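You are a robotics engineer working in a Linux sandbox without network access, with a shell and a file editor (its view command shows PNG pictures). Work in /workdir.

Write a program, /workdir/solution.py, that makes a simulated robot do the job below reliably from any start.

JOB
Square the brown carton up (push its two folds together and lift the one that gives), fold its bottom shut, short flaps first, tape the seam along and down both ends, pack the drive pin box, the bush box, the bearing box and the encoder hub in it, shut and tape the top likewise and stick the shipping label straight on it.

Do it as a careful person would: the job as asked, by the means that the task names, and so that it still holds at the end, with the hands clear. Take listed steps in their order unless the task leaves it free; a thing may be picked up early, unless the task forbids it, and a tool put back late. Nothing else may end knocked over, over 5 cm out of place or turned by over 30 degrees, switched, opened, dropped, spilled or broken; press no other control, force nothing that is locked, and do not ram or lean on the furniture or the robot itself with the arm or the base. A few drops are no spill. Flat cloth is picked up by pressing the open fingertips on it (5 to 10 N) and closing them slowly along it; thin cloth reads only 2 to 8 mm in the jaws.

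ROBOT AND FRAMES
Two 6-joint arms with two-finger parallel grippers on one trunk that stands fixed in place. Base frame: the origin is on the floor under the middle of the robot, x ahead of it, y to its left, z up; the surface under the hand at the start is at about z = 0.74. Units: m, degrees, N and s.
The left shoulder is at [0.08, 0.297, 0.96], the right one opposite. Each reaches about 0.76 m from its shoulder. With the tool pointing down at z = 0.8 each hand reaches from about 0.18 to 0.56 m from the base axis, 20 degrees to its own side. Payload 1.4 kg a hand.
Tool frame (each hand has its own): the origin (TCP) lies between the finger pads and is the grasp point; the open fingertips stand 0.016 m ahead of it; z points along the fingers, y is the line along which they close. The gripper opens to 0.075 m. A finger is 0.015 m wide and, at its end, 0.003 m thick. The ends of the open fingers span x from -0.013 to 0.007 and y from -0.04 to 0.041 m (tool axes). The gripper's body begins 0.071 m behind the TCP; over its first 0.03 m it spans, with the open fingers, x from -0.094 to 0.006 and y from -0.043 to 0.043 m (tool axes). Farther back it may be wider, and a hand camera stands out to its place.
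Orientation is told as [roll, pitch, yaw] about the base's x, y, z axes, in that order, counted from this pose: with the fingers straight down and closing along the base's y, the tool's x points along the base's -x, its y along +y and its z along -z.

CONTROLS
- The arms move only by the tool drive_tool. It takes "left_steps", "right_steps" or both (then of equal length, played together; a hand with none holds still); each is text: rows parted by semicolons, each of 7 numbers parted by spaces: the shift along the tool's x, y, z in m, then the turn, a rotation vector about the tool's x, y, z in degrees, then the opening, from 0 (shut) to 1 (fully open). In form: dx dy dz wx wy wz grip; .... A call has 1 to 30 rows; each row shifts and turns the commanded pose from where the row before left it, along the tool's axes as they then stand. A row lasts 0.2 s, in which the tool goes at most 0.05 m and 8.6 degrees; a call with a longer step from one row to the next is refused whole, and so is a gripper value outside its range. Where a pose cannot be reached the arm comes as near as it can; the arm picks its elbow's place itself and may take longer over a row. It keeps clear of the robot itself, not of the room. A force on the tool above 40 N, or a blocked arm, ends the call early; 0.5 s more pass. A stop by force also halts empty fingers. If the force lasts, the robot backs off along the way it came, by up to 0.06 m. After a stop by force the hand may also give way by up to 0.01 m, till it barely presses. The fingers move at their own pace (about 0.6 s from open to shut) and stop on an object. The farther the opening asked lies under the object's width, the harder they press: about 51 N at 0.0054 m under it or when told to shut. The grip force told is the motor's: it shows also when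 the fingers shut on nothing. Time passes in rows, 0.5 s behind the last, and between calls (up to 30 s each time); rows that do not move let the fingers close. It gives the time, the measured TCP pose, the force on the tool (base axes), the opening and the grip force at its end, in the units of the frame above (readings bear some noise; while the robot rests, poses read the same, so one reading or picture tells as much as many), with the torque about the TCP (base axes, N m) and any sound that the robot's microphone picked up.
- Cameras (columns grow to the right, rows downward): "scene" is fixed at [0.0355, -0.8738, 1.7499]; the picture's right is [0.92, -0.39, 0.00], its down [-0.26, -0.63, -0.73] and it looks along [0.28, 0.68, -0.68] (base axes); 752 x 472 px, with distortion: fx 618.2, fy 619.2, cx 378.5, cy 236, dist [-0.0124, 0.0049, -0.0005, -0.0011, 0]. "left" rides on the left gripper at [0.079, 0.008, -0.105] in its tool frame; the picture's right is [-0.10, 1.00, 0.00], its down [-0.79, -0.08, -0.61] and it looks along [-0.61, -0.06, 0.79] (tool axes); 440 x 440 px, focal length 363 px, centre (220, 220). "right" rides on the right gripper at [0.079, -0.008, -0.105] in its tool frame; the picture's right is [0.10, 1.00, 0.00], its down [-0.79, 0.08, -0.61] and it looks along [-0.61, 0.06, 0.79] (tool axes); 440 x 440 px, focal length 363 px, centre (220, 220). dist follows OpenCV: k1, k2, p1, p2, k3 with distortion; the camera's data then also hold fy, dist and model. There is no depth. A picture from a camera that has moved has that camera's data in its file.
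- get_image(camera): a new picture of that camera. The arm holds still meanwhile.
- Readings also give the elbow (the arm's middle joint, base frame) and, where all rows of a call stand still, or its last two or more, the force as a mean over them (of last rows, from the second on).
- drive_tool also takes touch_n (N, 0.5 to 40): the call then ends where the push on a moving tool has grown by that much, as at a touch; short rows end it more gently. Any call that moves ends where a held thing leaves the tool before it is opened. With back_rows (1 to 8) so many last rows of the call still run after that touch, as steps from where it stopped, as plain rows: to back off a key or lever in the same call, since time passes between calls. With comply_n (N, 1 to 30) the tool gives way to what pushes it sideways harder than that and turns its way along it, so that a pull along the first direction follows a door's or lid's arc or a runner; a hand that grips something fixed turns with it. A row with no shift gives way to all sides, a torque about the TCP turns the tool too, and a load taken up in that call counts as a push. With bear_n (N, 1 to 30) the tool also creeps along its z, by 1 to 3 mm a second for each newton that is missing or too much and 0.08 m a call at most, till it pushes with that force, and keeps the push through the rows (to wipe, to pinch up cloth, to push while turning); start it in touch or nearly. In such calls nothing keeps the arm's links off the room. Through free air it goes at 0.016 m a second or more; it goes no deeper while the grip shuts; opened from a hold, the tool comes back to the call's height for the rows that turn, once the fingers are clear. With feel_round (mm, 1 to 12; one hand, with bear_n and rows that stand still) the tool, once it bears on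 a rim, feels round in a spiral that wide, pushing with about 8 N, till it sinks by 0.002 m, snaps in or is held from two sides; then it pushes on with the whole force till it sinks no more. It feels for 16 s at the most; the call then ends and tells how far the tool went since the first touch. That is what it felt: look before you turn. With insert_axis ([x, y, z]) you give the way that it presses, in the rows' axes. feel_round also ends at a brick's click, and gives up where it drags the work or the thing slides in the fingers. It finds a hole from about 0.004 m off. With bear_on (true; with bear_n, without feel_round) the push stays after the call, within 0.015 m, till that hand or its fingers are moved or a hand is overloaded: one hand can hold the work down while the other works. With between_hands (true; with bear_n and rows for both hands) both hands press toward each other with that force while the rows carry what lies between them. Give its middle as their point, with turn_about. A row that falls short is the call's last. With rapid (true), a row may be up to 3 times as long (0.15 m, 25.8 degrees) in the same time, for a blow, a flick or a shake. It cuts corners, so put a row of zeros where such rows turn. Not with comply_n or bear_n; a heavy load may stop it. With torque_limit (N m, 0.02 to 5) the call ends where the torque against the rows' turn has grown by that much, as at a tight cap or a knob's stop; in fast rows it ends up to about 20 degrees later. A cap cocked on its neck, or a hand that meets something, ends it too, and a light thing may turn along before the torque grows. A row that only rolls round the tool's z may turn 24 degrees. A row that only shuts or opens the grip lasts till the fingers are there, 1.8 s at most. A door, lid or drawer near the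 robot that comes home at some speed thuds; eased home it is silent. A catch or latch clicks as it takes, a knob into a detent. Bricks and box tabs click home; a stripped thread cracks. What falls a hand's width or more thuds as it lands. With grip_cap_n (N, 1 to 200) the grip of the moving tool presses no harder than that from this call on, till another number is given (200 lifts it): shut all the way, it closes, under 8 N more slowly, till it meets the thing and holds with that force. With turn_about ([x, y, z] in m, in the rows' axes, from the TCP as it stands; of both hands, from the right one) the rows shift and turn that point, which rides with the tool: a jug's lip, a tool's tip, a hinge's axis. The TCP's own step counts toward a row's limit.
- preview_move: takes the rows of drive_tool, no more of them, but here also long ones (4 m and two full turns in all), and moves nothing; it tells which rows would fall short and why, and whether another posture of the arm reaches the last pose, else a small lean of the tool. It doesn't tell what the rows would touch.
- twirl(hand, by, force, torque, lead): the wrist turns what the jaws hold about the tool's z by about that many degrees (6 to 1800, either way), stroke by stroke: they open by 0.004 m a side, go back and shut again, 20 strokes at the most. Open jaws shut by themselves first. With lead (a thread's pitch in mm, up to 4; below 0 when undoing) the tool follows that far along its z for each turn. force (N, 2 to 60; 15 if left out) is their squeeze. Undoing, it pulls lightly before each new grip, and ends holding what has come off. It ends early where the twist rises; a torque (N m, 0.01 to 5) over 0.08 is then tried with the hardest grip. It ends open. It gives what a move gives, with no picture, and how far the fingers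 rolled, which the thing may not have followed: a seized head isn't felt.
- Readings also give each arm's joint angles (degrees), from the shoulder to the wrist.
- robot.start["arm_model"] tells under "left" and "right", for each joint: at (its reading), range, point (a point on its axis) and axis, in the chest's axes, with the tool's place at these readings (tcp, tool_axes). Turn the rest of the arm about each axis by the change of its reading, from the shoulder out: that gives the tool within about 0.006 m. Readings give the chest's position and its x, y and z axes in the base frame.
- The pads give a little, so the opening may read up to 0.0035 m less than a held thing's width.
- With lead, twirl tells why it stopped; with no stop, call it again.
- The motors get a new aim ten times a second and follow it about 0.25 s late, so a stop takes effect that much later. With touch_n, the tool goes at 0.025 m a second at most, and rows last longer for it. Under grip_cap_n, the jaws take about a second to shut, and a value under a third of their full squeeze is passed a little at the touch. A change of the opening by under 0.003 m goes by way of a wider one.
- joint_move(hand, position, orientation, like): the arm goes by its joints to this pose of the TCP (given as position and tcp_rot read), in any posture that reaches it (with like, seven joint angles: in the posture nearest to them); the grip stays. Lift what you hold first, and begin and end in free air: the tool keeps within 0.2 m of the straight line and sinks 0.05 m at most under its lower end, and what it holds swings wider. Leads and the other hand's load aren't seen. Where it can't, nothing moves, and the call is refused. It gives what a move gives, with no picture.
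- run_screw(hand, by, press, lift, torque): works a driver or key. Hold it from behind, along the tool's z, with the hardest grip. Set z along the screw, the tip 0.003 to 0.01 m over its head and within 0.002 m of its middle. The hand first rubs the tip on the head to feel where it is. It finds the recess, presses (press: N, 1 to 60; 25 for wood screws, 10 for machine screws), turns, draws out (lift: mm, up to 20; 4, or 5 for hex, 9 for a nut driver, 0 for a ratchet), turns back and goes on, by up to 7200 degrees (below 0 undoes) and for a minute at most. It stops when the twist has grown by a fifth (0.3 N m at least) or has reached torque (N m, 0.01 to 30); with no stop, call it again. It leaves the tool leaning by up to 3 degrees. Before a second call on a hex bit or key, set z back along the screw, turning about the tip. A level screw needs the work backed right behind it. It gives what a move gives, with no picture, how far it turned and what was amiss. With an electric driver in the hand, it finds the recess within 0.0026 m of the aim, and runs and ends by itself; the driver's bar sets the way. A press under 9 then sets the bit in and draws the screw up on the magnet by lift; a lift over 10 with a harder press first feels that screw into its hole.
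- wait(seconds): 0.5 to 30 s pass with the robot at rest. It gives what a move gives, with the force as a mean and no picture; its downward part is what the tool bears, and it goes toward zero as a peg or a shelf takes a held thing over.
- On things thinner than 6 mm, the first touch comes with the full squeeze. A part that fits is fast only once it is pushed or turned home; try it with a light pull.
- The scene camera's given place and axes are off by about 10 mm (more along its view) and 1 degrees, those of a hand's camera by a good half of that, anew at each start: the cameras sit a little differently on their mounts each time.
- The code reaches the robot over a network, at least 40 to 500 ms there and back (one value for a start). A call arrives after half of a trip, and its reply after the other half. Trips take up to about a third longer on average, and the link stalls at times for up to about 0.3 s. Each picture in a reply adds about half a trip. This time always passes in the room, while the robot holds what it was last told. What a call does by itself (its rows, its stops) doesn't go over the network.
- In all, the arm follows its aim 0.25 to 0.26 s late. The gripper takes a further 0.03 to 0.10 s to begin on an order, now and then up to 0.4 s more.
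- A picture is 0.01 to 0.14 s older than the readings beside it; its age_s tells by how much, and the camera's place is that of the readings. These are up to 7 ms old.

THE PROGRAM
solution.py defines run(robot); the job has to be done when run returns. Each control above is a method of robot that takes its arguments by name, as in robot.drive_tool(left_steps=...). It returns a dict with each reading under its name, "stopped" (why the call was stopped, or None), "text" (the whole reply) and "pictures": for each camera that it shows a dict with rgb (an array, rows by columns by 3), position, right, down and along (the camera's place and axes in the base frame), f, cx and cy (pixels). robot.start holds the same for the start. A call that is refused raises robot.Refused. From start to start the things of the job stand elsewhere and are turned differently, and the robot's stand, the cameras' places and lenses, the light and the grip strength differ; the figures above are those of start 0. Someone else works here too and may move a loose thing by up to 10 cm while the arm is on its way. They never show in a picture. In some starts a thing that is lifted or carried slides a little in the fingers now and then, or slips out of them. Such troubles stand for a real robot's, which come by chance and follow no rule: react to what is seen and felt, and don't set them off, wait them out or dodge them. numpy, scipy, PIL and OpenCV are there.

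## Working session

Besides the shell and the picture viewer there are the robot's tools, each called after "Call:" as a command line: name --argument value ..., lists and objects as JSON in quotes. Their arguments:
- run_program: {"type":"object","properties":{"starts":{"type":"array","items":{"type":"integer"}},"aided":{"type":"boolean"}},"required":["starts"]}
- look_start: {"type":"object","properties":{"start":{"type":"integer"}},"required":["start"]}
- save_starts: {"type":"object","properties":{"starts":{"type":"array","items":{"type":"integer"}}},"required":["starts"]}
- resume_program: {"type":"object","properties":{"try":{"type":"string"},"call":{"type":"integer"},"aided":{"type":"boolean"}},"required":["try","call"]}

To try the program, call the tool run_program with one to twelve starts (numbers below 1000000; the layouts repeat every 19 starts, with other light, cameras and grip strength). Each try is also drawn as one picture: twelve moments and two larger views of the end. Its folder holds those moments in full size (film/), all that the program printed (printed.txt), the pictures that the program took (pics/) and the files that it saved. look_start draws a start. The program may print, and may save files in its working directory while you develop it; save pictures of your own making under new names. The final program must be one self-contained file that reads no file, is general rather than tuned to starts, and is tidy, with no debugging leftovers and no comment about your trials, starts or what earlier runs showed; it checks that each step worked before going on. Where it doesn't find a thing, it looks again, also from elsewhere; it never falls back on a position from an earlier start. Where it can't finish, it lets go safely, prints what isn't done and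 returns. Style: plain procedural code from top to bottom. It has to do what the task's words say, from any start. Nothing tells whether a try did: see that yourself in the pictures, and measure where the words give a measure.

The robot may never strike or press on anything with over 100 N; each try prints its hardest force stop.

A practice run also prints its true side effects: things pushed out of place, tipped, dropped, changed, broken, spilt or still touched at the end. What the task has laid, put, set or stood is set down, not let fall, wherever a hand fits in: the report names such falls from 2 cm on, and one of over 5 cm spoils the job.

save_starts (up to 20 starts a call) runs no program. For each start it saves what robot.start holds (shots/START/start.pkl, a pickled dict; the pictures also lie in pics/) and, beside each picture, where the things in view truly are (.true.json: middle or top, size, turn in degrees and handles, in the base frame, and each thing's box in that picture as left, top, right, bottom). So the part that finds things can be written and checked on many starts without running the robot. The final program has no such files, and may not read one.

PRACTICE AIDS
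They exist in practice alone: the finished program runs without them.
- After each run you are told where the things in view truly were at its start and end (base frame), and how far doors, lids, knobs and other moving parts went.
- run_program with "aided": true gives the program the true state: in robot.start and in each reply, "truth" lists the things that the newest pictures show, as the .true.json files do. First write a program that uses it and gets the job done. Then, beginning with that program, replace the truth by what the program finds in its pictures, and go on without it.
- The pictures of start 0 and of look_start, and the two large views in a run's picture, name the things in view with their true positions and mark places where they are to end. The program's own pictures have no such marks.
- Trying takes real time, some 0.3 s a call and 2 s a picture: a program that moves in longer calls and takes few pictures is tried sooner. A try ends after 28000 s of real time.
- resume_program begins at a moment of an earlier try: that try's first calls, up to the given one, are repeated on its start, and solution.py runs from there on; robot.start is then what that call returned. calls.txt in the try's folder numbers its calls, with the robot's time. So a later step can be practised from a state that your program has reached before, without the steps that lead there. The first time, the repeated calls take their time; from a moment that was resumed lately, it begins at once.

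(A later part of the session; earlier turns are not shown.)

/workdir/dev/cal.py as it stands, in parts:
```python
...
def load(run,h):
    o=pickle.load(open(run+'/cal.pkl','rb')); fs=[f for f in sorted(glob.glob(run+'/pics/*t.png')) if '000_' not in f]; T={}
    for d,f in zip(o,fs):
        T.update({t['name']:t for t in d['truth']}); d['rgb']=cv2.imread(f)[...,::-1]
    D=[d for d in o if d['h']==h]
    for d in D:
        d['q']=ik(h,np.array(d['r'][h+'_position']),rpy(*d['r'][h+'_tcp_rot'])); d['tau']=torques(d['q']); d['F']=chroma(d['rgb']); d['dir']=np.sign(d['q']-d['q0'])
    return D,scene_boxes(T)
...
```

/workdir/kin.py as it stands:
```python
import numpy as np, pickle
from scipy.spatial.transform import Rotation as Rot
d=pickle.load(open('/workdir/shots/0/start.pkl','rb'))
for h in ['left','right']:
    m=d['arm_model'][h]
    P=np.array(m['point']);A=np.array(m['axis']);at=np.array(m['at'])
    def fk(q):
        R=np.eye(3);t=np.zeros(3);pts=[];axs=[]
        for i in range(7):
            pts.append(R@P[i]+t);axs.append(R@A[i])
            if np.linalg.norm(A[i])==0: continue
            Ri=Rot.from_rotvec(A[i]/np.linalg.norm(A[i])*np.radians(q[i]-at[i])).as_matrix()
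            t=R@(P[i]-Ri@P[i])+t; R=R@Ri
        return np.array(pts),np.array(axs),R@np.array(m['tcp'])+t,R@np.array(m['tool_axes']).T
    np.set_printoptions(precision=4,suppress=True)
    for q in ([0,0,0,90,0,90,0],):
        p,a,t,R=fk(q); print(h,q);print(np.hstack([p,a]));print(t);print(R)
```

View /workdir/v/a.png

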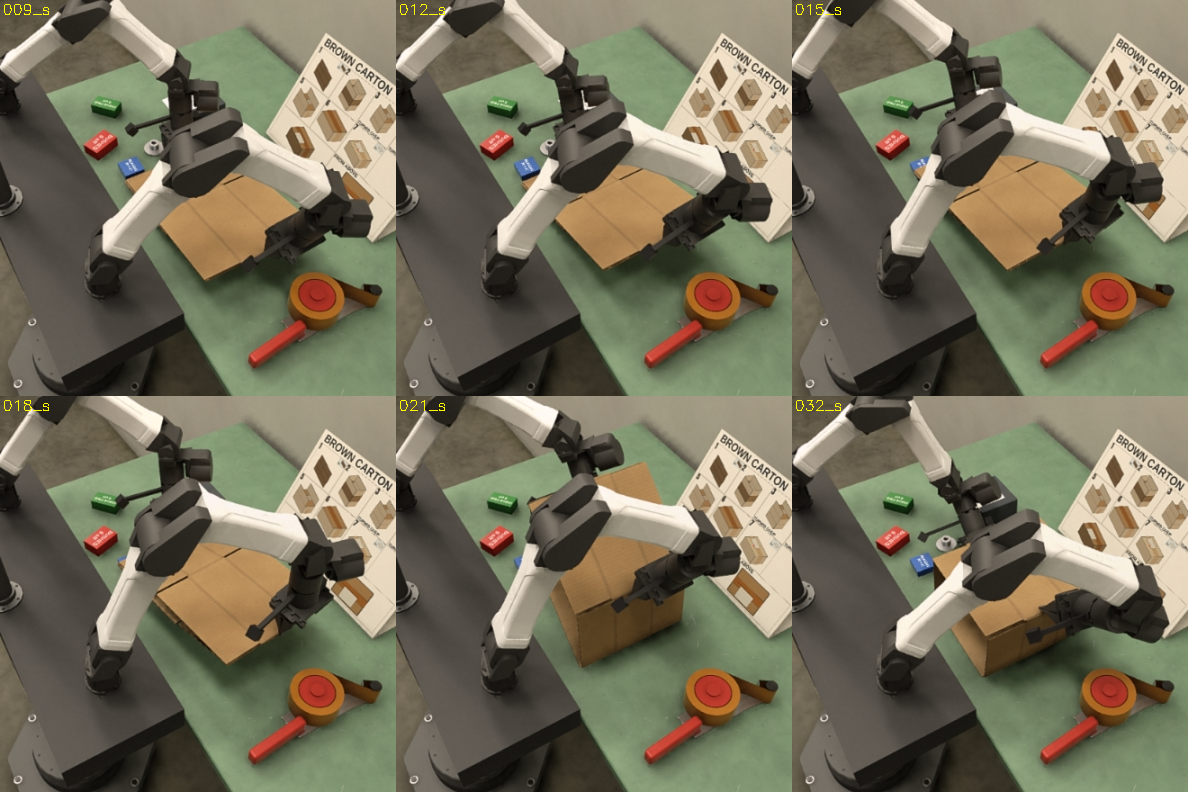

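```bash
cd /workdir; ls; ls dev runs; cat mk.sh L M
```

```text
L
M
dev
kin.py
mk.sh
mont.py
pics
rect.py
runs
shots
solution.py
start0
v
dev:
cal.pkl
cal.py
cal2.py
cam.py
col.py
dbg.py
e1.py
e2.py
e3.py
e4.py
e5.py
kin.py
lib0.py
lib1.py
t.py
v3.py

runs:
002_start1
003_start16
004_start16
005_start17
006_start17
007_start16
008_start16
008_start35
008_start54
009_start16
010_start16
#!/bin/bash
cd /workdir; cat "$@" > solution.py; python3 -c "import ast;ast.parse(open('solution.py').read())"
#!/bin/bash
cd /workdir; R=$(ls -d runs/*/ | tail -1); cut -c1-${1:-230} $R/log.txt; tail -5 $R/printed.txt
#!/bin/bash
# M cols scale sed-range [glob] : montage of last run's pics (scene cropped)
cd /workdir; R=${RUN:-$(ls -d runs/*/ | tail -1)}; python3 - "$1" "$2" $(ls $R/pics/*${4:-}.png | grep -v 000_ | sed -n "$3") <<'P'
import sys,os,cv2,numpy as np
cols=int(sys.argv[1]); sc=float(sys.argv[2]); ims=[]
crop=[int(v) for v in os.environ.get('CROP','170,30,610,470').split(',')]
for f in sys.argv[3:]:
    im=cv2.imread(f)
    if 'scene' in f: im=im[crop[1]:crop[3],crop[0]:crop[2]]
    im=cv2.resize(im,(int(440*sc),int(440*sc)),interpolation=cv2.INTER_CUBIC if sc*440>im.shape[0] else cv2.INTER_AREA); cv2.putText(im,os.path.basename(f)[:5],(2,14),0,0.5,(0,255,255)); ims.append(im)
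while len(ims)%cols: ims.append(ims[0]*0)
cv2.imwrite('v/a.png',np.vstack([np.hstack(ims[i:i+cols]) for i in range(0,len(ims),cols)]))
P
```

```bash
cd /workdir; cat dev/kin.py dev/lib1.py dev/col.py dev/dbg.py dev/e5.py
```

```text
LIM = np.array([[-148, 173], [-88, 118], [2, 175], [-88, 88], [2, 178], [-118, 118]], float)
MIR = np.diag([1.0, -1.0, 1.0])
RE = np.array([[0, 0, 1.0], [0, 1, 0], [-1, 0, 0]])
def rx(a):
    c, s = np.cos(np.radians(a)), np.sin(np.radians(a)); return np.array([[1, 0, 0], [0, c, -s], [0, s, c]])
def ry(a):
    c, s = np.cos(np.radians(a)), np.sin(np.radians(a)); return np.array([[c, 0, s], [0, 1, 0], [-s, 0, c]])
def rz(a):
    c, s = np.cos(np.radians(a)), np.sin(np.radians(a)); return np.array([[c, -s, 0], [s, c, 0], [0, 0, 1]])
def unit(v):
    v = np.asarray(v, float); return v / np.linalg.norm(v)
def frame(z, x=None, y=None):
    z = unit(z)
    if x is not None:
        x = unit(np.asarray(x, float) - z * np.dot(x, z)); y = np.cross(z, x)
    else:
        y = unit(np.asarray(y, float) - z * np.dot(y, z)); x = np.cross(y, z)
    return np.column_stack([x, y, z])
def fk(h, q):
    R1 = rz(q[0]); p2 = np.array([0.06, -0.3, 0.96]) + R1 @ [0.02, 0, 0]
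    R2 = R1 @ ry(q[1]); p3 = p2 + R2 @ [0, 0, 0.264]
    R3 = R2 @ ry(q[2] - 90); p4 = p3 + R3 @ [0.245, 0, 0.06]
    R4 = R3 @ ry(q[3]); p5 = p4 + R4 @ [0.074, 0, 0]
    R6 = R4 @ rz(90 - q[4]) @ rx(q[5]); p = p5 + R6 @ [0.1663, 0, -0.044]
    R = R6 @ RE; pts = np.array([p2, p3, p4, p5])
    if h == 'left':
        return MIR @ p, MIR @ R @ MIR, pts @ MIR
    return p, R, pts
def ik(h, p, R):
    if h == 'left':
        p, R = MIR @ p, MIR @ R @ MIR
    w = p - R @ [0.044, 0, 0.1663] - [0.06, -0.3, 0.96]
    q1 = np.degrees(np.arctan2(w[1], w[0]))
    Q = rz(-q1) @ R @ RE.T
    a = np.degrees(np.arcsin(np.clip(Q[1, 0], -1, 1))); phi = np.degrees(np.arctan2(-Q[2, 0], Q[0, 0]))
    X = rz(-a) @ ry(-phi) @ Q
    q6 = np.degrees(np.arctan2(X[2, 1], X[1, 1]))
    r = np.hypot(w[0], w[1]) - 0.02 - 0.074 * np.cos(np.radians(phi)); z = w[2] + 0.074 * np.sin(np.radians(phi))
    l1, l2, d = 0.264, np.hypot(0.245, 0.06), np.hypot(r, z)
    c = (d * d - l1 * l1 - l2 * l2) / (2 * l1 * l2)
    if abs(c) > 1:
        return None
    e = np.arccos(c)
    q2 = np.degrees(np.arctan2(r, z) - np.arctan2(l2 * np.sin(e), l1 + l2 * np.cos(e)))
    q3 = np.degrees(e + np.arctan2(0.06, 0.245))
    return np.array([q1, q2, q3, phi - q2 - q3 + 90, 90 - a, q6])
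def margin(h, p, R):
    q = ik(h, np.asarray(p, float), R)
    return -99 if q is None else min((q - LIM[:, 0]).min(), (LIM[:, 1] - q).min(), q[2] - 25)
import json, pickle, time
import numpy as np, cv2
from scipy.spatial.transform import Rotation as Rot
np.set_printoptions(precision=4, suppress=True, linewidth=160)
R0 = np.diag([-1.0, 1.0, -1.0])
HANDS = ('left', 'right')
S = {'off': {'left': np.array([-1.06, 0.65, -0.39, 1.97, -0.35, 0.26]), 'right': np.array([-0.49, 2.02, -1.59, 2.41, -0.11, -1.98])}}
def rpy(r, p, y):
    return Rot.from_euler('xyz', [r, p, y], degrees=True).as_matrix() @ R0
def torques(q):
    p, R, (p2, p3, p4, p5) = fk('right', q); R1 = rz(q[0]); R4 = R1 @ ry(q[1] + q[2] + q[3] - 90)
    ms = [(1.24, (p2 + p3) / 2), (0.85, (p3 + p4) / 2), (0.46, p5 + R4 @ [0, 0, 0.055]), (0.35, p5), (0.6, p + R @ [-0.04, 0, -0.1])]
    ax = [(p2, R1[:, 1], 0), (p3, R1[:, 1], 1), (p4, R1[:, 1], 2), (p5, -R4[:, 2], 3), (p5, R[:, 2], 4)]
    return np.array([0] + [sum(9.81 * m * ((c - o)[0] * a[1] - (c - o)[1] * a[0]) for m, c in ms[k:]) for o, a, k in ax])
def sag(h, q):
    t = torques(q)
    return S['off'][h] + np.array([0, -0.05, 0.04, 0.5, -1.14, 0]) * t + np.array([0, 0.23, -0.71, -0.06, -0.09, 0.23]) * np.tanh(t / 0.05)
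def read(h):
    r = S['r']
    return np.array(r[h + '_position']), rpy(*r[h + '_tcp_rot'])
def joints(h):
    q = ik(h, *read(h)); j = np.array(S['r'][h + '_joint angles'])[[0, 1, 3, 4, 5, 6]]
    return j if q is None or np.abs(q - j).max() > 3 else q
def meas(h):
    q = joints(h)
    return fk(h, q + sag(h, q))[:2]
def to_motor(h, p, R):
    q = ik(h, p, R)
    if q is None: raise RuntimeError('unreachable %s %s' % (h, p))
    return fk(h, q - sag(h, q - sag(h, q)))[:2]
def init(robot):
    S['robot'] = robot; S['r'] = robot.start
    S['cmd'] = {h: meas(h) for h in HANDS}; S['sent'] = {h: read(h) for h in HANDS}
    S['grip'] = {h: min(1.0, robot.start[h + '_finger_gap'] / 0.075) for h in HANDS}
def interp(a, b, n):
    rv = Rot.from_matrix(a[1].T @ b[1]).as_rotvec()
    return [(a[0] + (b[0] - a[0]) * k / n, a[1] @ Rot.from_rotvec(rv * k / n).as_matrix()) for k in range(1, n + 1)]
def nsteps(a, b, step, turn):
    return max(1, int(np.ceil(np.linalg.norm(b[0] - a[0]) / step)), int(np.ceil(np.degrees(Rot.from_matrix(a[1].T @ b[1]).magnitude()) / turn)))
def play(paths, grips=None, **kw):
    n = len(next(iter(paths.values()))); grips = grips or {}
    for h, ps in paths.items():
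        m = [margin(h, *p) for p in ps]
        if min(m) < 3: print('MARGIN', h, ps[int(np.argmin(m))][0], ik(h, *ps[int(np.argmin(m))]))
    for i in range(0, n, 30):
        a = {}
        for h, ps in paths.items():
            g = grips.get(h, S['grip'][h]); g = [g] * n if np.isscalar(g) else g
            p, R = S['sent'][h]; rows = []
            for t, gg in zip(ps[i:i + 30], g[i:i + 30]):
                q, Q = to_motor(h, *t)
                rows.append('%.5f %.5f %.5f %.3f %.3f %.3f %.4f' % (*(R.T @ (q - p)), *np.degrees(Rot.from_matrix(R.T @ Q).as_rotvec()), gg)); p, R = q, Q
            a[h + '_steps'] = '; '.join(rows); S['sent'][h] = (p, R); S['cmd'][h] = t; S['grip'][h] = gg
        S['r'] = S['robot'].drive_tool(**a, **kw)
        ex = [l for l in S['r']['text'].split('\n') if not l.startswith(('left_', 'right_', 'chest', 'time_s', 'left joints', 'right joints'))]
        if ex: print('  >>', ex)
        if S['r']['stopped'] or any('short' in l or 'reach' in l for l in ex) or 'bear_n' in kw:
            for h in paths: S['cmd'][h] = meas(h); S['sent'][h] = read(h)
            if S['r']['stopped']: break
    return S['r']
def go(left=None, right=None, gl=None, gr=None, step=0.04, turn=7, **kw):
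    t = {h: (np.array(v[0], float), v[1] if v[1] is not None else S['cmd'][h][1]) for h, v in (('left', left), ('right', right)) if v is not None}
    g = {h: v for h, v in (('left', gl), ('right', gr)) if v is not None}
    for h in g: t.setdefault(h, S['cmd'][h])
    n = max(nsteps(S['cmd'][h], t[h], step, turn) for h in t)
    return play({h: interp(S['cmd'][h], t[h], n) for h in t}, g, **kw)
def show(tag, hands=HANDS):
    r = S['r']
    for h in hands:
        p, R = meas(h); c = S['cmd'][h]
        print(tag, 't%.0f' % r['time_s'], h[0], p.round(3), 'e', np.round((p - c[0]) * 1000).astype(int), np.round(np.degrees(Rot.from_matrix(R @ c[1].T).as_rotvec())).astype(int), 'F', np.round(r[h + '_ft_force']).astype(int), 'g%.3f' % r[h + '_finger_gap'], np.round(r[h + '_joint angles']).astype(int)[[0, 1, 3, 4, 5, 6]])
def snap(cam):
    r = S['robot'].get_image(camera=cam); S['img'] = r
    return r['pictures'][cam]
def tip(p, R, g=0.0):
    return np.array(p, float) - R @ [0, g, 0.016], R
def hand_balls(gap):
    b = []
    for s in (-1, 1):
        for z, t in ((0.015, 0.003), (0.0, 0.006), (-0.015, 0.009), (-0.03, 0.016), (-0.045, 0.023), (-0.06, 0.03), (-0.075, 0.03)):
            b += [(0.005, s * gap / 2, z, 0.001), (0.005, s * (gap / 2 + t), z, 0.001)]
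        for x, z, t in ((-0.01, 0.015, 0.003), (-0.021, 0.003, 0.005), (-0.032, -0.01, 0.007), (-0.044, -0.023, 0.01), (-0.055, -0.035, 0.013), (-0.078, -0.052, 0.018), (-0.1, -0.062, 0.022), (-0.05, -0.065, 0.03)):
            b += [(x, s * gap / 2, z, 0.001), (x, s * (gap / 2 + t), z, 0.001)]
    b += [(x, y, -0.083, 0.013) for x in (-0.088, -0.065, -0.04, -0.01) for y in (-0.033, 0, 0.033)]
    b += [(-0.044, 0, z, 0.031) for z in (-0.11, -0.13, -0.15, -0.17, -0.185)]
    b += [(x, 0, -0.125, 0.009) for x in (0.0, 0.02, 0.04, 0.06)] + [(0.086, 0, -0.118, 0.02)]
    return np.array(b)
def arm_balls(h, p, R, gap=0.0):
    q = ik(h, np.asarray(p, float), R)
    if q is None:
        return None
    b = hand_balls(gap); b[:, :3] = b[:, :3] @ R.T + p
    p2, p3, p4, p5 = fk('right', q)[2]
    up3 = rz(q[0]) @ ry(q[1] + q[2] - 90)[:, 2]; up4 = rz(q[0]) @ ry(q[1] + q[2] + q[3] - 90)[:, 2]
    c = [(*(p5 + 0.065 * up4), 0.04), (*((p4 + p5) / 2 + 0.04 * up4), 0.035), (*p4, 0.038), (*p3, 0.05)]
    c += [(*(p4 + t * (p3 + 0.06 * up3 - p4)), 0.035) for t in np.linspace(0.15, 1, 6)]
    c += [(*(p2 + t * (p3 - p2)), 0.04) for t in np.linspace(0.2, 0.8, 4)]
    c = np.array(c)
    if h == 'left':
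        c[:, 1] *= -1
    return np.vstack([b, c])
def box_gap(balls, box):
    c, R, half = box
    d = np.abs((balls[:, :3] - c) @ R) - half
    return (np.linalg.norm(np.maximum(d, 0), axis=1) + np.minimum(d.max(axis=1), 0) - balls[:, 3]).min()
def balls_gap(a, b):
    return (np.linalg.norm(a[:, None, :3] - b[None, :, :3], axis=2) - a[:, None, 3] - b[None, :, 3]).min()
PLATE = (np.array([0.0, 0.0, 0.87]), np.eye(3), np.array([0.125, 0.40, 0.027]))
def jgo(h, p, R, g=None, rate=6):
    q = ik(h, np.asarray(p, float), R); q0 = ik(h, *S['cmd'][h])
    n = int(np.abs(q - q0).max() / rate) + 2
    while True:
        ps = [fk(h, q0 + (q - q0) * i / n)[:2] for i in range(n + 1)]
        if all(nsteps(a, b, 0.048, 8.4) == 1 for a, b in zip(ps, ps[1:])): break
        n += 1
    return play({h: ps[1:]}, None if g is None else {h: g})
import builtins
LOG = open('log.txt', 'w')
def print(*a, **k):
    builtins.print(*a, **k, file=LOG, flush=True)
TR = {}
def tr(r=None):
    for t in (r or S['r']).get('truth') or []:
        TR[t['name'].replace('brown carton ', '')] = t
    return TR
def ang(tag='', r=None):
    T = {t['name'].replace('brown carton ', ''): t for t in (r or S['r']).get('truth') or []}
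    tr(r)
    f = lambda n: '%.0f' % (T[n]['now'] + 0.0) if n in T else '?'
    s = 'wall %s bot[lrfb] %s top %s' % (f('left wall') if 'left wall' in T else f('right wall'), ','.join(f(w + ' bottom flap') for w in ('left', 'right', 'front', 'back')), ','.join(f(w + ' top flap') for w in ('left', 'right', 'front', 'back')))
    c = T.get('brown carton')
    print('   ', tag, s, '' if c is None else (c['centre'], c['yaw'], c['tilt']))
def scene(tag=''):
    snap('scene'); ang(tag, S['img'])
def extra():
    print('   ', [l for l in S['r']['text'].split('\n') if not l.startswith(('left_', 'right_', 'chest', 'time_s', 'left joints', 'right joints'))])
import threading, os
WATCH = 900
def _dog():
    t0 = time.time()
    while time.time() - t0 < WATCH:
        threading.Event().wait(2)
    print('WATCHDOG'); os._exit(3)
threading.Thread(target=_dog, daemon=True).start()
def point(h, off):
    p, R = meas(h); return p + R @ off
def track(goals, off, gain=1.0, step=0.012, lim=0.035, **kw):
    t = {}
    for h, (P, R) in goals.items():
        c = S['cmd'][h]; b = (c[0] + c[1] @ off[h] - point(h, off[h])) * gain
        b *= min(1, lim / max(np.linalg.norm(b), 1e-9))
        t[h] = (np.array(P) + b - R @ off[h], R)
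    return go(**t, step=step, **kw)
def run(robot):
    init(robot); tr()
    x=0.372
    RL=rpy(-15,0,0); RR=rpy(25,0,0)
    off={'left':np.array([-0.002,-0.004,0.008]),'right':np.array([-0.002,0.004,0.008])}
    go(left=tip([x-0.005,0.014,0.83],RL), right=tip([x,-0.417,0.83],RR), gl=0, gr=0)
    go(left=tip([x-0.005,0.012,0.755],RL), right=tip([x,-0.417,0.755],RR))
    go(left=tip([x-0.005,0.010,0.740],RL), right=tip([x,-0.415,0.740],RR),step=0.005); show('c')
    go(left=tip([x-0.005,-0.015,0.742],RL), right=tip([x,-0.392,0.742],RR),step=0.005); show('d'); ang()
    go(left=tip([x-0.005,-0.022,0.742],RL), right=tip([x,-0.382,0.762],RR),step=0.005); show('d'); ang()
    for th,al in [(15,-1),(30,-1),(45,3),(60,10),(75,18),(90,25),(105,32),(120,38),(135,43),(145,46)]:
        t,a=np.radians([th,al]); A=0.241*np.array([0,np.cos(a),np.sin(a)]); B=0.172*np.array([0,-np.cos(t-a),np.sin(t-a)])
        K=np.array([x,-0.2-(A[1]+B[1])/2,0.746-min(0,A[2])])
        f=min(1,th/75)
        track({'left':(K+A,rpy(-15-30*f**2,0,0)),'right':(K+B,rpy(25+12*f,0,0))},off); show('th%d'%th); ang(np.linalg.norm(point('left',off['left'])-point('right',off['right'])).round(3))
        if th in (30,60,90,120,145): scene()
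    S['r']=robot.wait(seconds=3)
    for th,al in [(130,35),(115,25),(100,12),(90,5),(80,0),(70,0),(60,0)]:
        t,a=np.radians([th,al]); A=0.241*np.array([0,np.cos(a),np.sin(a)]); B=0.172*np.array([0,-np.cos(t-a),np.sin(t-a)])
        K=np.array([x,-0.2-(A[1]+B[1])/2,0.746-min(0,A[2])])
        track({'left':(K+A,rpy(-40,0,0)),'right':(K+B,rpy(37,0,0))},off,gain=0.7); show('th%d'%th); ang(np.linalg.norm(point('left',off['left'])-point('right',off['right'])).round(3))
    scene()
    S['r']=robot.wait(seconds=20); ang()
```

```bash
cd /workdir; cat dev/cam.py dev/cal.py dev/cal2.py; python3 -c "
import json
for t in json.load(open('shots/16/pics/000_scene.true.json')) if False else []: pass
"; ls shots/16 shots/16/pics; ls runs/010_start16 runs/010_start16/film | head -40
```

```text
def project(c, P):
    P = np.atleast_2d(P) - c['position']
    d = P @ c['along']; x = P @ c['right'] / d; y = P @ c['down'] / d
    if 'dist' in c:
        k1, k2, p1, p2, k3 = c['dist']; r2 = x * x + y * y; g = 1 + k1 * r2 + k2 * r2 ** 2 + k3 * r2 ** 3
        x, y = x * g + 2 * p1 * x * y + p2 * (r2 + 2 * x * x), y * g + p1 * (r2 + 2 * y * y) + 2 * p2 * x * y
    return np.column_stack([c['cx'] + c['f'] * x, c['cy'] + c.get('fy', c['f']) * y])
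exec(open('/workdir/dev/lib0.py').read()); exec(open('/workdir/dev/kin.py').read()); exec(open('/workdir/dev/cam.py').read())
import glob,sys,itertools
from scipy.optimize import least_squares
from scipy.ndimage import map_coordinates
SG=np.array(list(itertools.product((-1,1),repeat=3)),float)
def chroma(rgb):
    im=cv2.GaussianBlur(rgb.astype(np.float32),(0,0),0.7)+2
    a=np.log(im[...,0]/im[...,1]); b=np.log(im[...,1]/im[...,2]); v=im.mean(2)
    g=(a<-0.1)&(a>-0.33)&(b>0.08)&(b<0.32)&(v>60)
    return a-np.median(a[g]),b-np.median(b[g]),v/np.median(v[g])
def sil(c,boxes,sp=5):
    mask=np.zeros((440,440),np.uint8); out=[]
    for k,(ce,R,hf,cl) in enumerate(boxes):
        P=ce+(SG*hf)@R.T
        if ((P-c['position'])@c['along']).min()<0.02: continue
        uv=project(c,P); hull=cv2.convexHull(uv.astype(np.float32),returnPoints=False)[:,0]
        cv2.fillConvexPoly(mask,np.round(np.clip(uv[hull],-3000,3000)*4).astype(np.int32),1,shift=2); m=uv.mean(0)
        for i,j in zip(hull,np.roll(hull,1)):
            d=uv[j]-uv[i]; L=np.linalg.norm(d)
            if L<15: continue
            n=np.array([d[1],-d[0]])/L; n*=np.sign(n@(uv[i]-m)); N=min(200,int(L/sp)); t=(np.arange(N)+.5)/N
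            out+= [(*(P[i]+(P[j]-P[i])*s),*n,cl) for s in t]
    o=np.array(out); uv=project(c,o[:,:3]); e=np.round(uv+2.5*o[:,3:5]).astype(int)
    ok=(e>=0).all(1)&(e<440).all(1); ok[ok]=mask[e[ok,1],e[ok,0]]==0
    return o[ok],uv[ok]
def search(F,o,uv,rng):
    a,b,v=F; s=np.arange(-rng-4,rng+4.1,1.0); X=uv[:,None]+s[None,:,None]*o[:,None,3:5]
    sm=lambda I: map_coordinates(I,[X[...,1],X[...,0]],order=1,cval=np.nan)
    A,B,V=sm(a),sm(b),sm(v)
    table=(np.abs(A)<0.08)&(np.abs(B)<0.08)&(V>0.4)
    cl=o[:,5][:,None]
    ins=np.where(cl==0,(np.abs(A-0.425)<0.12)&(np.abs(B-0.175)<0.1)&(V>0.5),np.where(cl==1,(A>0.6)&(B<0.05)&(V>.3),(B<-0.45)))
    f=np.where(cl==0,A-0.21,np.where(cl==1,A-0.55,-B-0.4))
    cr=(f[:,3:-4]>0)&(f[:,4:-3]<=0)&ins[:,:-7]&table[:,7:]
    pos=s[3:-4]+f[:,3:-4]/(f[:,3:-4]-f[:,4:-3]+1e-9)
    pos=np.where(cr,pos,1e9); k=np.abs(pos).argmin(1); d=pos[np.arange(len(o)),k]; ok=d<1e8
    return o[ok],uv[ok]+d[ok,None]*o[ok,3:5]
def scene_boxes(T):
    c=np.array(T['brown carton']['centre']); c[2]=0; Rz=rz(T['brown carton']['yaw']+90); B=[]
    for b,z,hb,ha,rr in ((0,0.7418,0.12,0.051,0),(0.035,0.749,0.085,0.047,-1.0),(-0.205,0.745,0.085,0.047,-1.0),(-0.17,0.752,0.12,0.051,0)):
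        B.append((c+Rz@[0,b,z],Rz@rx(rr),np.array([ha,hb,0.0015]),0))
        for s in (-1,1): B.append((c+Rz@[s*(ha+0.042),b,z],Rz@rx(rr),np.array([0.042,hb-(0.005 if hb<0.1 else 0.0),0.0015]),0))
    for n,cl in (('bush box',1),('bearing box',2)):
        t=T[n]; B.append((np.array(t['centre']),rz(t['yaw']),np.array(t['size'])/2,cl))
    return B
def torques(q):
    p,R,(p2,p3,p4,p5)=fk('right',q); R1=rz(q[0]); R4=R1@ry(q[1]+q[2]+q[3]-90)
    ms=[(1.24,(p2+p3)/2),(0.85,(p3+p4)/2+[0,0,0.02]),(0.46,p5+R4@[0,0,0.055]),(0.35,p5),(0.6,p+R@[-0.04,0,-0.1])]
    ax=[(p2,R1[:,1],0),(p3,R1[:,1],1),(p4,R1[:,1],2),(p5,-R4[:,2],3),(p5,R[:,2],4)]
    return np.array([0]+[sum(np.cross(c-o,[0,0,-9.81*m])@a for m,c in ms[k:]) for o,a,k in ax])
def true_cam(d,x):
    dq=x[0:6]+x[12:18]*d['tau']+x[18:24]*np.tanh(d['tau']/0.05)+x[24:30]*d['dir']
    p0,Q0,_=fk(d['h'],d['q']); p,Q,_=fk(d['h'],d['q']+dq); c=d['cam']
    Rc=np.column_stack([c['right'],c['down'],c['along']]); D=Q@Q0.T
    Rn=D@Rc@Rot.from_rotvec(np.radians(x[9:12])).as_matrix()
    return dict(c,position=p+D@(c['position']-p0)+Q@x[6:9]/1000,right=Rn[:,0],down=Rn[:,1],along=Rn[:,2]),dq,p-p0,np.degrees(Rot.from_matrix(D).as_rotvec())
def load(run,h):
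    o=pickle.load(open(run+'/cal.pkl','rb')); fs=[f for f in sorted(glob.glob(run+'/pics/*t.png')) if '000_' not in f]; T={}
    for d,f in zip(o,fs):
        T.update({t['name']:t for t in d['truth']}); d['rgb']=cv2.imread(f)[...,::-1]
    D=[d for d in o if d['h']==h]
    for d in D:
        d['q']=ik(h,np.array(d['r'][h+'_position']),rpy(*d['r'][h+'_tcp_rot'])); d['tau']=torques(d['q']); d['F']=chroma(d['rgb']); d['dir']=np.sign(d['q']-d['q0'])
    return D,scene_boxes(T)
if __name__=='__main__':
  for run in ('runs/008_start16','runs/008_start35'):
    for h in ('right','left'):
        D,B=load(run,h); x=np.zeros(30)
        sig=np.r_[[2]*6,[5]*3,[.6]*3,[.3,.3,.3,1,1,1],[1]*6,[0.5]*6]
        for rng in (45,35,25,15,10,6,4,3):
            M=[search(d['F'],*sil(true_cam(d,x)[0],B,8),rng) for d in D]
            def res(x):
                r=np.concatenate([((project(true_cam(d,x)[0],o[:,:3])-t)*o[:,3:5]).sum(1) for d,(o,t) in zip(D,M) if len(o)])
                s=max(1,rng/4); return np.r_[np.sign(r)*s*np.sqrt(np.log1p((r/s)**2))/3,x/sig]
            x=least_squares(res,x,max_nfev=4).x
        r=[((project(true_cam(d,x)[0],o[:,:3])-t)*o[:,3:5]).sum(1) if len(o) else np.zeros(1) for d,(o,t) in zip(D,M)]
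        print(run,h); print(x.reshape(5,6).round(2)); print('n/rms',' '.join('%d/%.1f'%(len(a),np.sqrt(np.mean(a**2))) for a in r))
        print('pos err mm',np.array([true_cam(d,x)[2] for d in D]).mean(0)*1000,np.array([true_cam(d,x)[2] for d in D]).std(0)*1000,'rot',np.mean([np.linalg.norm(true_cam(d,x)[3]) for d in D]))
        ims=[]
        for d in D[:12]:
            im=d['rgb'][...,::-1].copy(); o,uv=sil(true_cam(d,x)[0],B)
            for u in uv: cv2.circle(im,tuple(np.round(u).astype(int)),1,(255,0,255),-1)
            ims.append(im)
        cv2.imwrite('v/cal_%s_%s.png'%(run[-2:],h),np.vstack([np.hstack(ims[i:i+4]) for i in (0,4,8)]))
import sys; sys.argv=['x']
exec(open('/workdir/dev/cal.py').read().split("if __name__")[0])
X0={('16','right'):[-0.86,2.11,-2.76,2.65,-0.24,-2.55,-8.44,1.06,4.35,-0.02,-0.32,-0.53,0,0.02,0.25,0.47,0.8,0.01,0,0.11,-0.69,-0.1,-0.45,0.28,-0.26,-0.14,0.05,-0.03,0.05,-0.19],
('16','left'):[-1.,1.16,-0.51,2.19,-0.37,0.61,-6.37,0.4,14.58,0.25,0.61,0.38,0,0,-0.25,1.17,-0.82,-0.01,0,0.29,-0.13,-0.08,0.08,-0.28,-0.19,-0.02,-0.02,-0.03,-0.15,-0.03],
('35','right'):[-0.66,3.35,-0.97,0.99,0.58,-1.55,-14.46,6.87,11.69,-0.5,-0.15,-0.51,0,-0.21,-0.06,0.13,-1.42,0.01,0,0.24,-0.24,-0.05,-0.6,0.15,-0.13,0.07,0,0.06,-0.25,0.11],
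('35','left'):[-1.15,1.38,-0.44,1.41,-0.53,0.44,-2.94,1.92,3.91,0.33,0.5,0.25,0,-0.09,-0.17,0.66,-0.34,0.01,0,0.24,-0.11,0.37,0.08,0.21,-0.17,-0.05,-0.07,-0.15,0.11,-0.23]}
def tips(D):
    v=np.percentile([cv2.GaussianBlur(d['rgb'],(0,0),0.8).max(2) for d in D],75,axis=0); m=v<85; o=[]
    for a,b in ((80,170),(280,370)):
        ys,xs=np.nonzero(m[130:,a:b]); k=ys<ys.min()+3; o+=[[xs[k].mean()+a,ys.min()+130]]
    return np.array(o)
def boxes(T,g):
    c=np.array([0.375,-0.115,0]); B=[]
    for b,z,hb,ha,rr in ((0,0.7418,0.12,0.051,0),(0.035,0.749,0.085,0.047,-1.0),(-0.205,0.745,0.085,0.047,-1.0),(-0.17,0.752,0.12,0.051,0)):
        B.append((c+[0,b,z],rx(rr),np.array([ha,hb+g[0]/1000,0.0015]),0))
        w=0.042+g[1 if hb>.1 else 2]/2000
        for s in (-1,1): B.append((c+[s*(ha+w),b,z],rx(rr),np.array([w,hb+(g[3]-5 if hb<0.1 else g[4])/1000,0.0015]),0))
    return B+T[-2:]
keys=list(X0); DS={k:load('runs/008_start'+k[0],k[1]) for k in keys}; TP={k:tips(DS[k][0]) for k in keys}; print(TP)
def attach(o,B):
    out=[]
    for P in o[:,:3]:
        e=[np.abs(np.sort(np.abs(np.abs((P-b[0])@b[1])-b[2]))[:2]).sum()+np.maximum(np.abs((P-b[0])@b[1])-b[2],0).sum() for b in B]; k=int(np.argmin(e)); b=B[k]
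        out.append((k,*((P-b[0])@b[1]/b[2])))
    return np.array(out).reshape(-1,4)
def pts(a,B):
    k=a[:,0].astype(int); C=np.array([b[0] for b in B])[k]; R=np.array([b[1] for b in B])[k]; H=np.array([b[2] for b in B])[k]
    return C+np.einsum('nij,nj->ni',R,a[:,1:]*H)
z=np.r_[np.concatenate([X0[k] for k in keys]),np.zeros(18),np.zeros(5),np.zeros(3)]
sig1=np.r_[[2]*6,[7,4,8],[.6]*3,[.03,.03,.04,.15,.2,.3],[.15]*6,[0.08]*6]; sg=np.r_[np.tile(sig1,4),[.3,.3,.3,1,1,1],[1]*6,[0.5]*6,[3]*5,[2,1.5,2]]
for i in range(4): z[i*30+12:i*30+30]*=0
z[120:138]=np.mean([X0[k][12:] for k in keys],0)
def xs(z,i): return z[i*30:i*30+30]+np.r_[np.zeros(12),z[120:138]]
for rng in (14,9,6,4,3):
    M={}
    for i,k in enumerate(keys):
        B=boxes(DS[k][1],z[138:143]); M[k]=[]
        for d in DS[k][0]:
            o,t=search(d['F'],*sil(true_cam(d,xs(z,i))[0],B,10),rng); M[k].append((o,t,attach(o,B)))
    def res1(z,i):
        k=keys[i]; B=boxes(DS[k][1],z[138:143]); x=xs(z,i)
        r=np.concatenate([((project(true_cam(d,x)[0],pts(a,B))-t)*o[:,3:5]).sum(1) for d,(o,t,a) in zip(DS[k][0],M[k]) if len(o)])
        d=DS[k][0][0]; c,dq,_,_=true_cam(d,x); p,Q,_=fk(k[1],d['q']+dq)
        tp=project(c,p+np.array([[0.005+z[143]/1000,s*(0.039+z[144]/1000),0.016+z[145]/1000] for s in (-1,1)])@Q.T)
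        return np.r_[r/2,(tp-TP[k]).ravel()/1.5]
    for it in range(2):
        H=np.diag(1/sg**2); g=z/sg**2
        for i in range(4):
            r=res1(z,i); idx=list(range(i*30,i*30+30))+list(range(138,146)); J=np.zeros((len(r),len(z)))
            for j in idx: e=np.zeros(len(z)); e[j]=0.01; J[:,j]=(res1(z+e,i)-r)/0.01
            J[:,120:138]=J[:,i*30+12:i*30+30]
            w=1/(1+(r*2/max(1,rng/4))**2); w[-4:]=1; H+=J.T@(J*w[:,None]); g+=J.T@(r*w)
        z=z-np.linalg.solve(H,g)
for i,k in enumerate(keys): r=res1(z,i); print(k,np.median(np.abs(r[:-4]))*2,r[-4:]*1.5); print(xs(z,i).reshape(5,6).round(2))
print(z[120:138].reshape(3,6).round(2),z[138:].round(2)); print(np.sqrt(np.diag(np.linalg.inv(H)))[120:].round(2))
pickle.dump({k:xs(z,i) for i,k in enumerate(keys)},open('dev/cal.pkl','wb'))
shots/16:
pics
start.pkl

shots/16/pics:
000_left.json
000_left.png
000_left.true.json
000_right.json
000_right.png
000_right.true.json
000_scene.json
000_scene.png
000_scene.true.json
runs/010_start16:
calls.txt
film
film.png
log.txt
pics
printed.txt
solution.py

runs/010_start16/film:
00_0s.png
01_7s.png
02_12s.png
03_15s.png
04_18s.png
05_21s.png
06_25s.png
07_30s.png
08_36s.png
09_39s.png
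10_60s.png
11_60s.png
```

Call:
look_start --start 16

```text
time_s: 0.0
left_position: [0.3084, 0.128, 0.9558]
left_tcp_rot: [-0.6, -0.1, -0.5]
left_ft_force: [-0.7, 0.4, 0.3]
left_ft_torque: [0.01, 0.03, 0.01]
left_finger_gap: 0.075
left_grasp_force: 0.1
left_joint angles: [30.3, 14.5, 0.0, 93.6, 71.5, 89.6, 29.8]
left_elbow: [0.1341, 0.257, 1.216]
right_position: [0.3048, -0.136, 0.956]
right_tcp_rot: [0.6, -0.1, 0.5]
right_ft_force: [-0.4, 0.3, -0.7]
right_ft_torque: [0.02, -0.01, 0.0]
right_finger_gap: 0.075
right_grasp_force: 0.1
right_joint angles: [29.4, 13.0, 0.0, 95.6, 71.1, 89.6, 28.9]
right_elbow: [0.1289, -0.261, 1.2169]
chest position: [-0.0001, 0.0002, 0.9601]
chest axes: [[1.0, 0.0, 0.0], [0.0, 1.0, 0.0], [0.0, 0.0, 1.0]]
pictures: runs/011_start16/pics/000_scene.png, runs/011_start16/pics/000_right.png, runs/011_start16/pics/000_left.png
```

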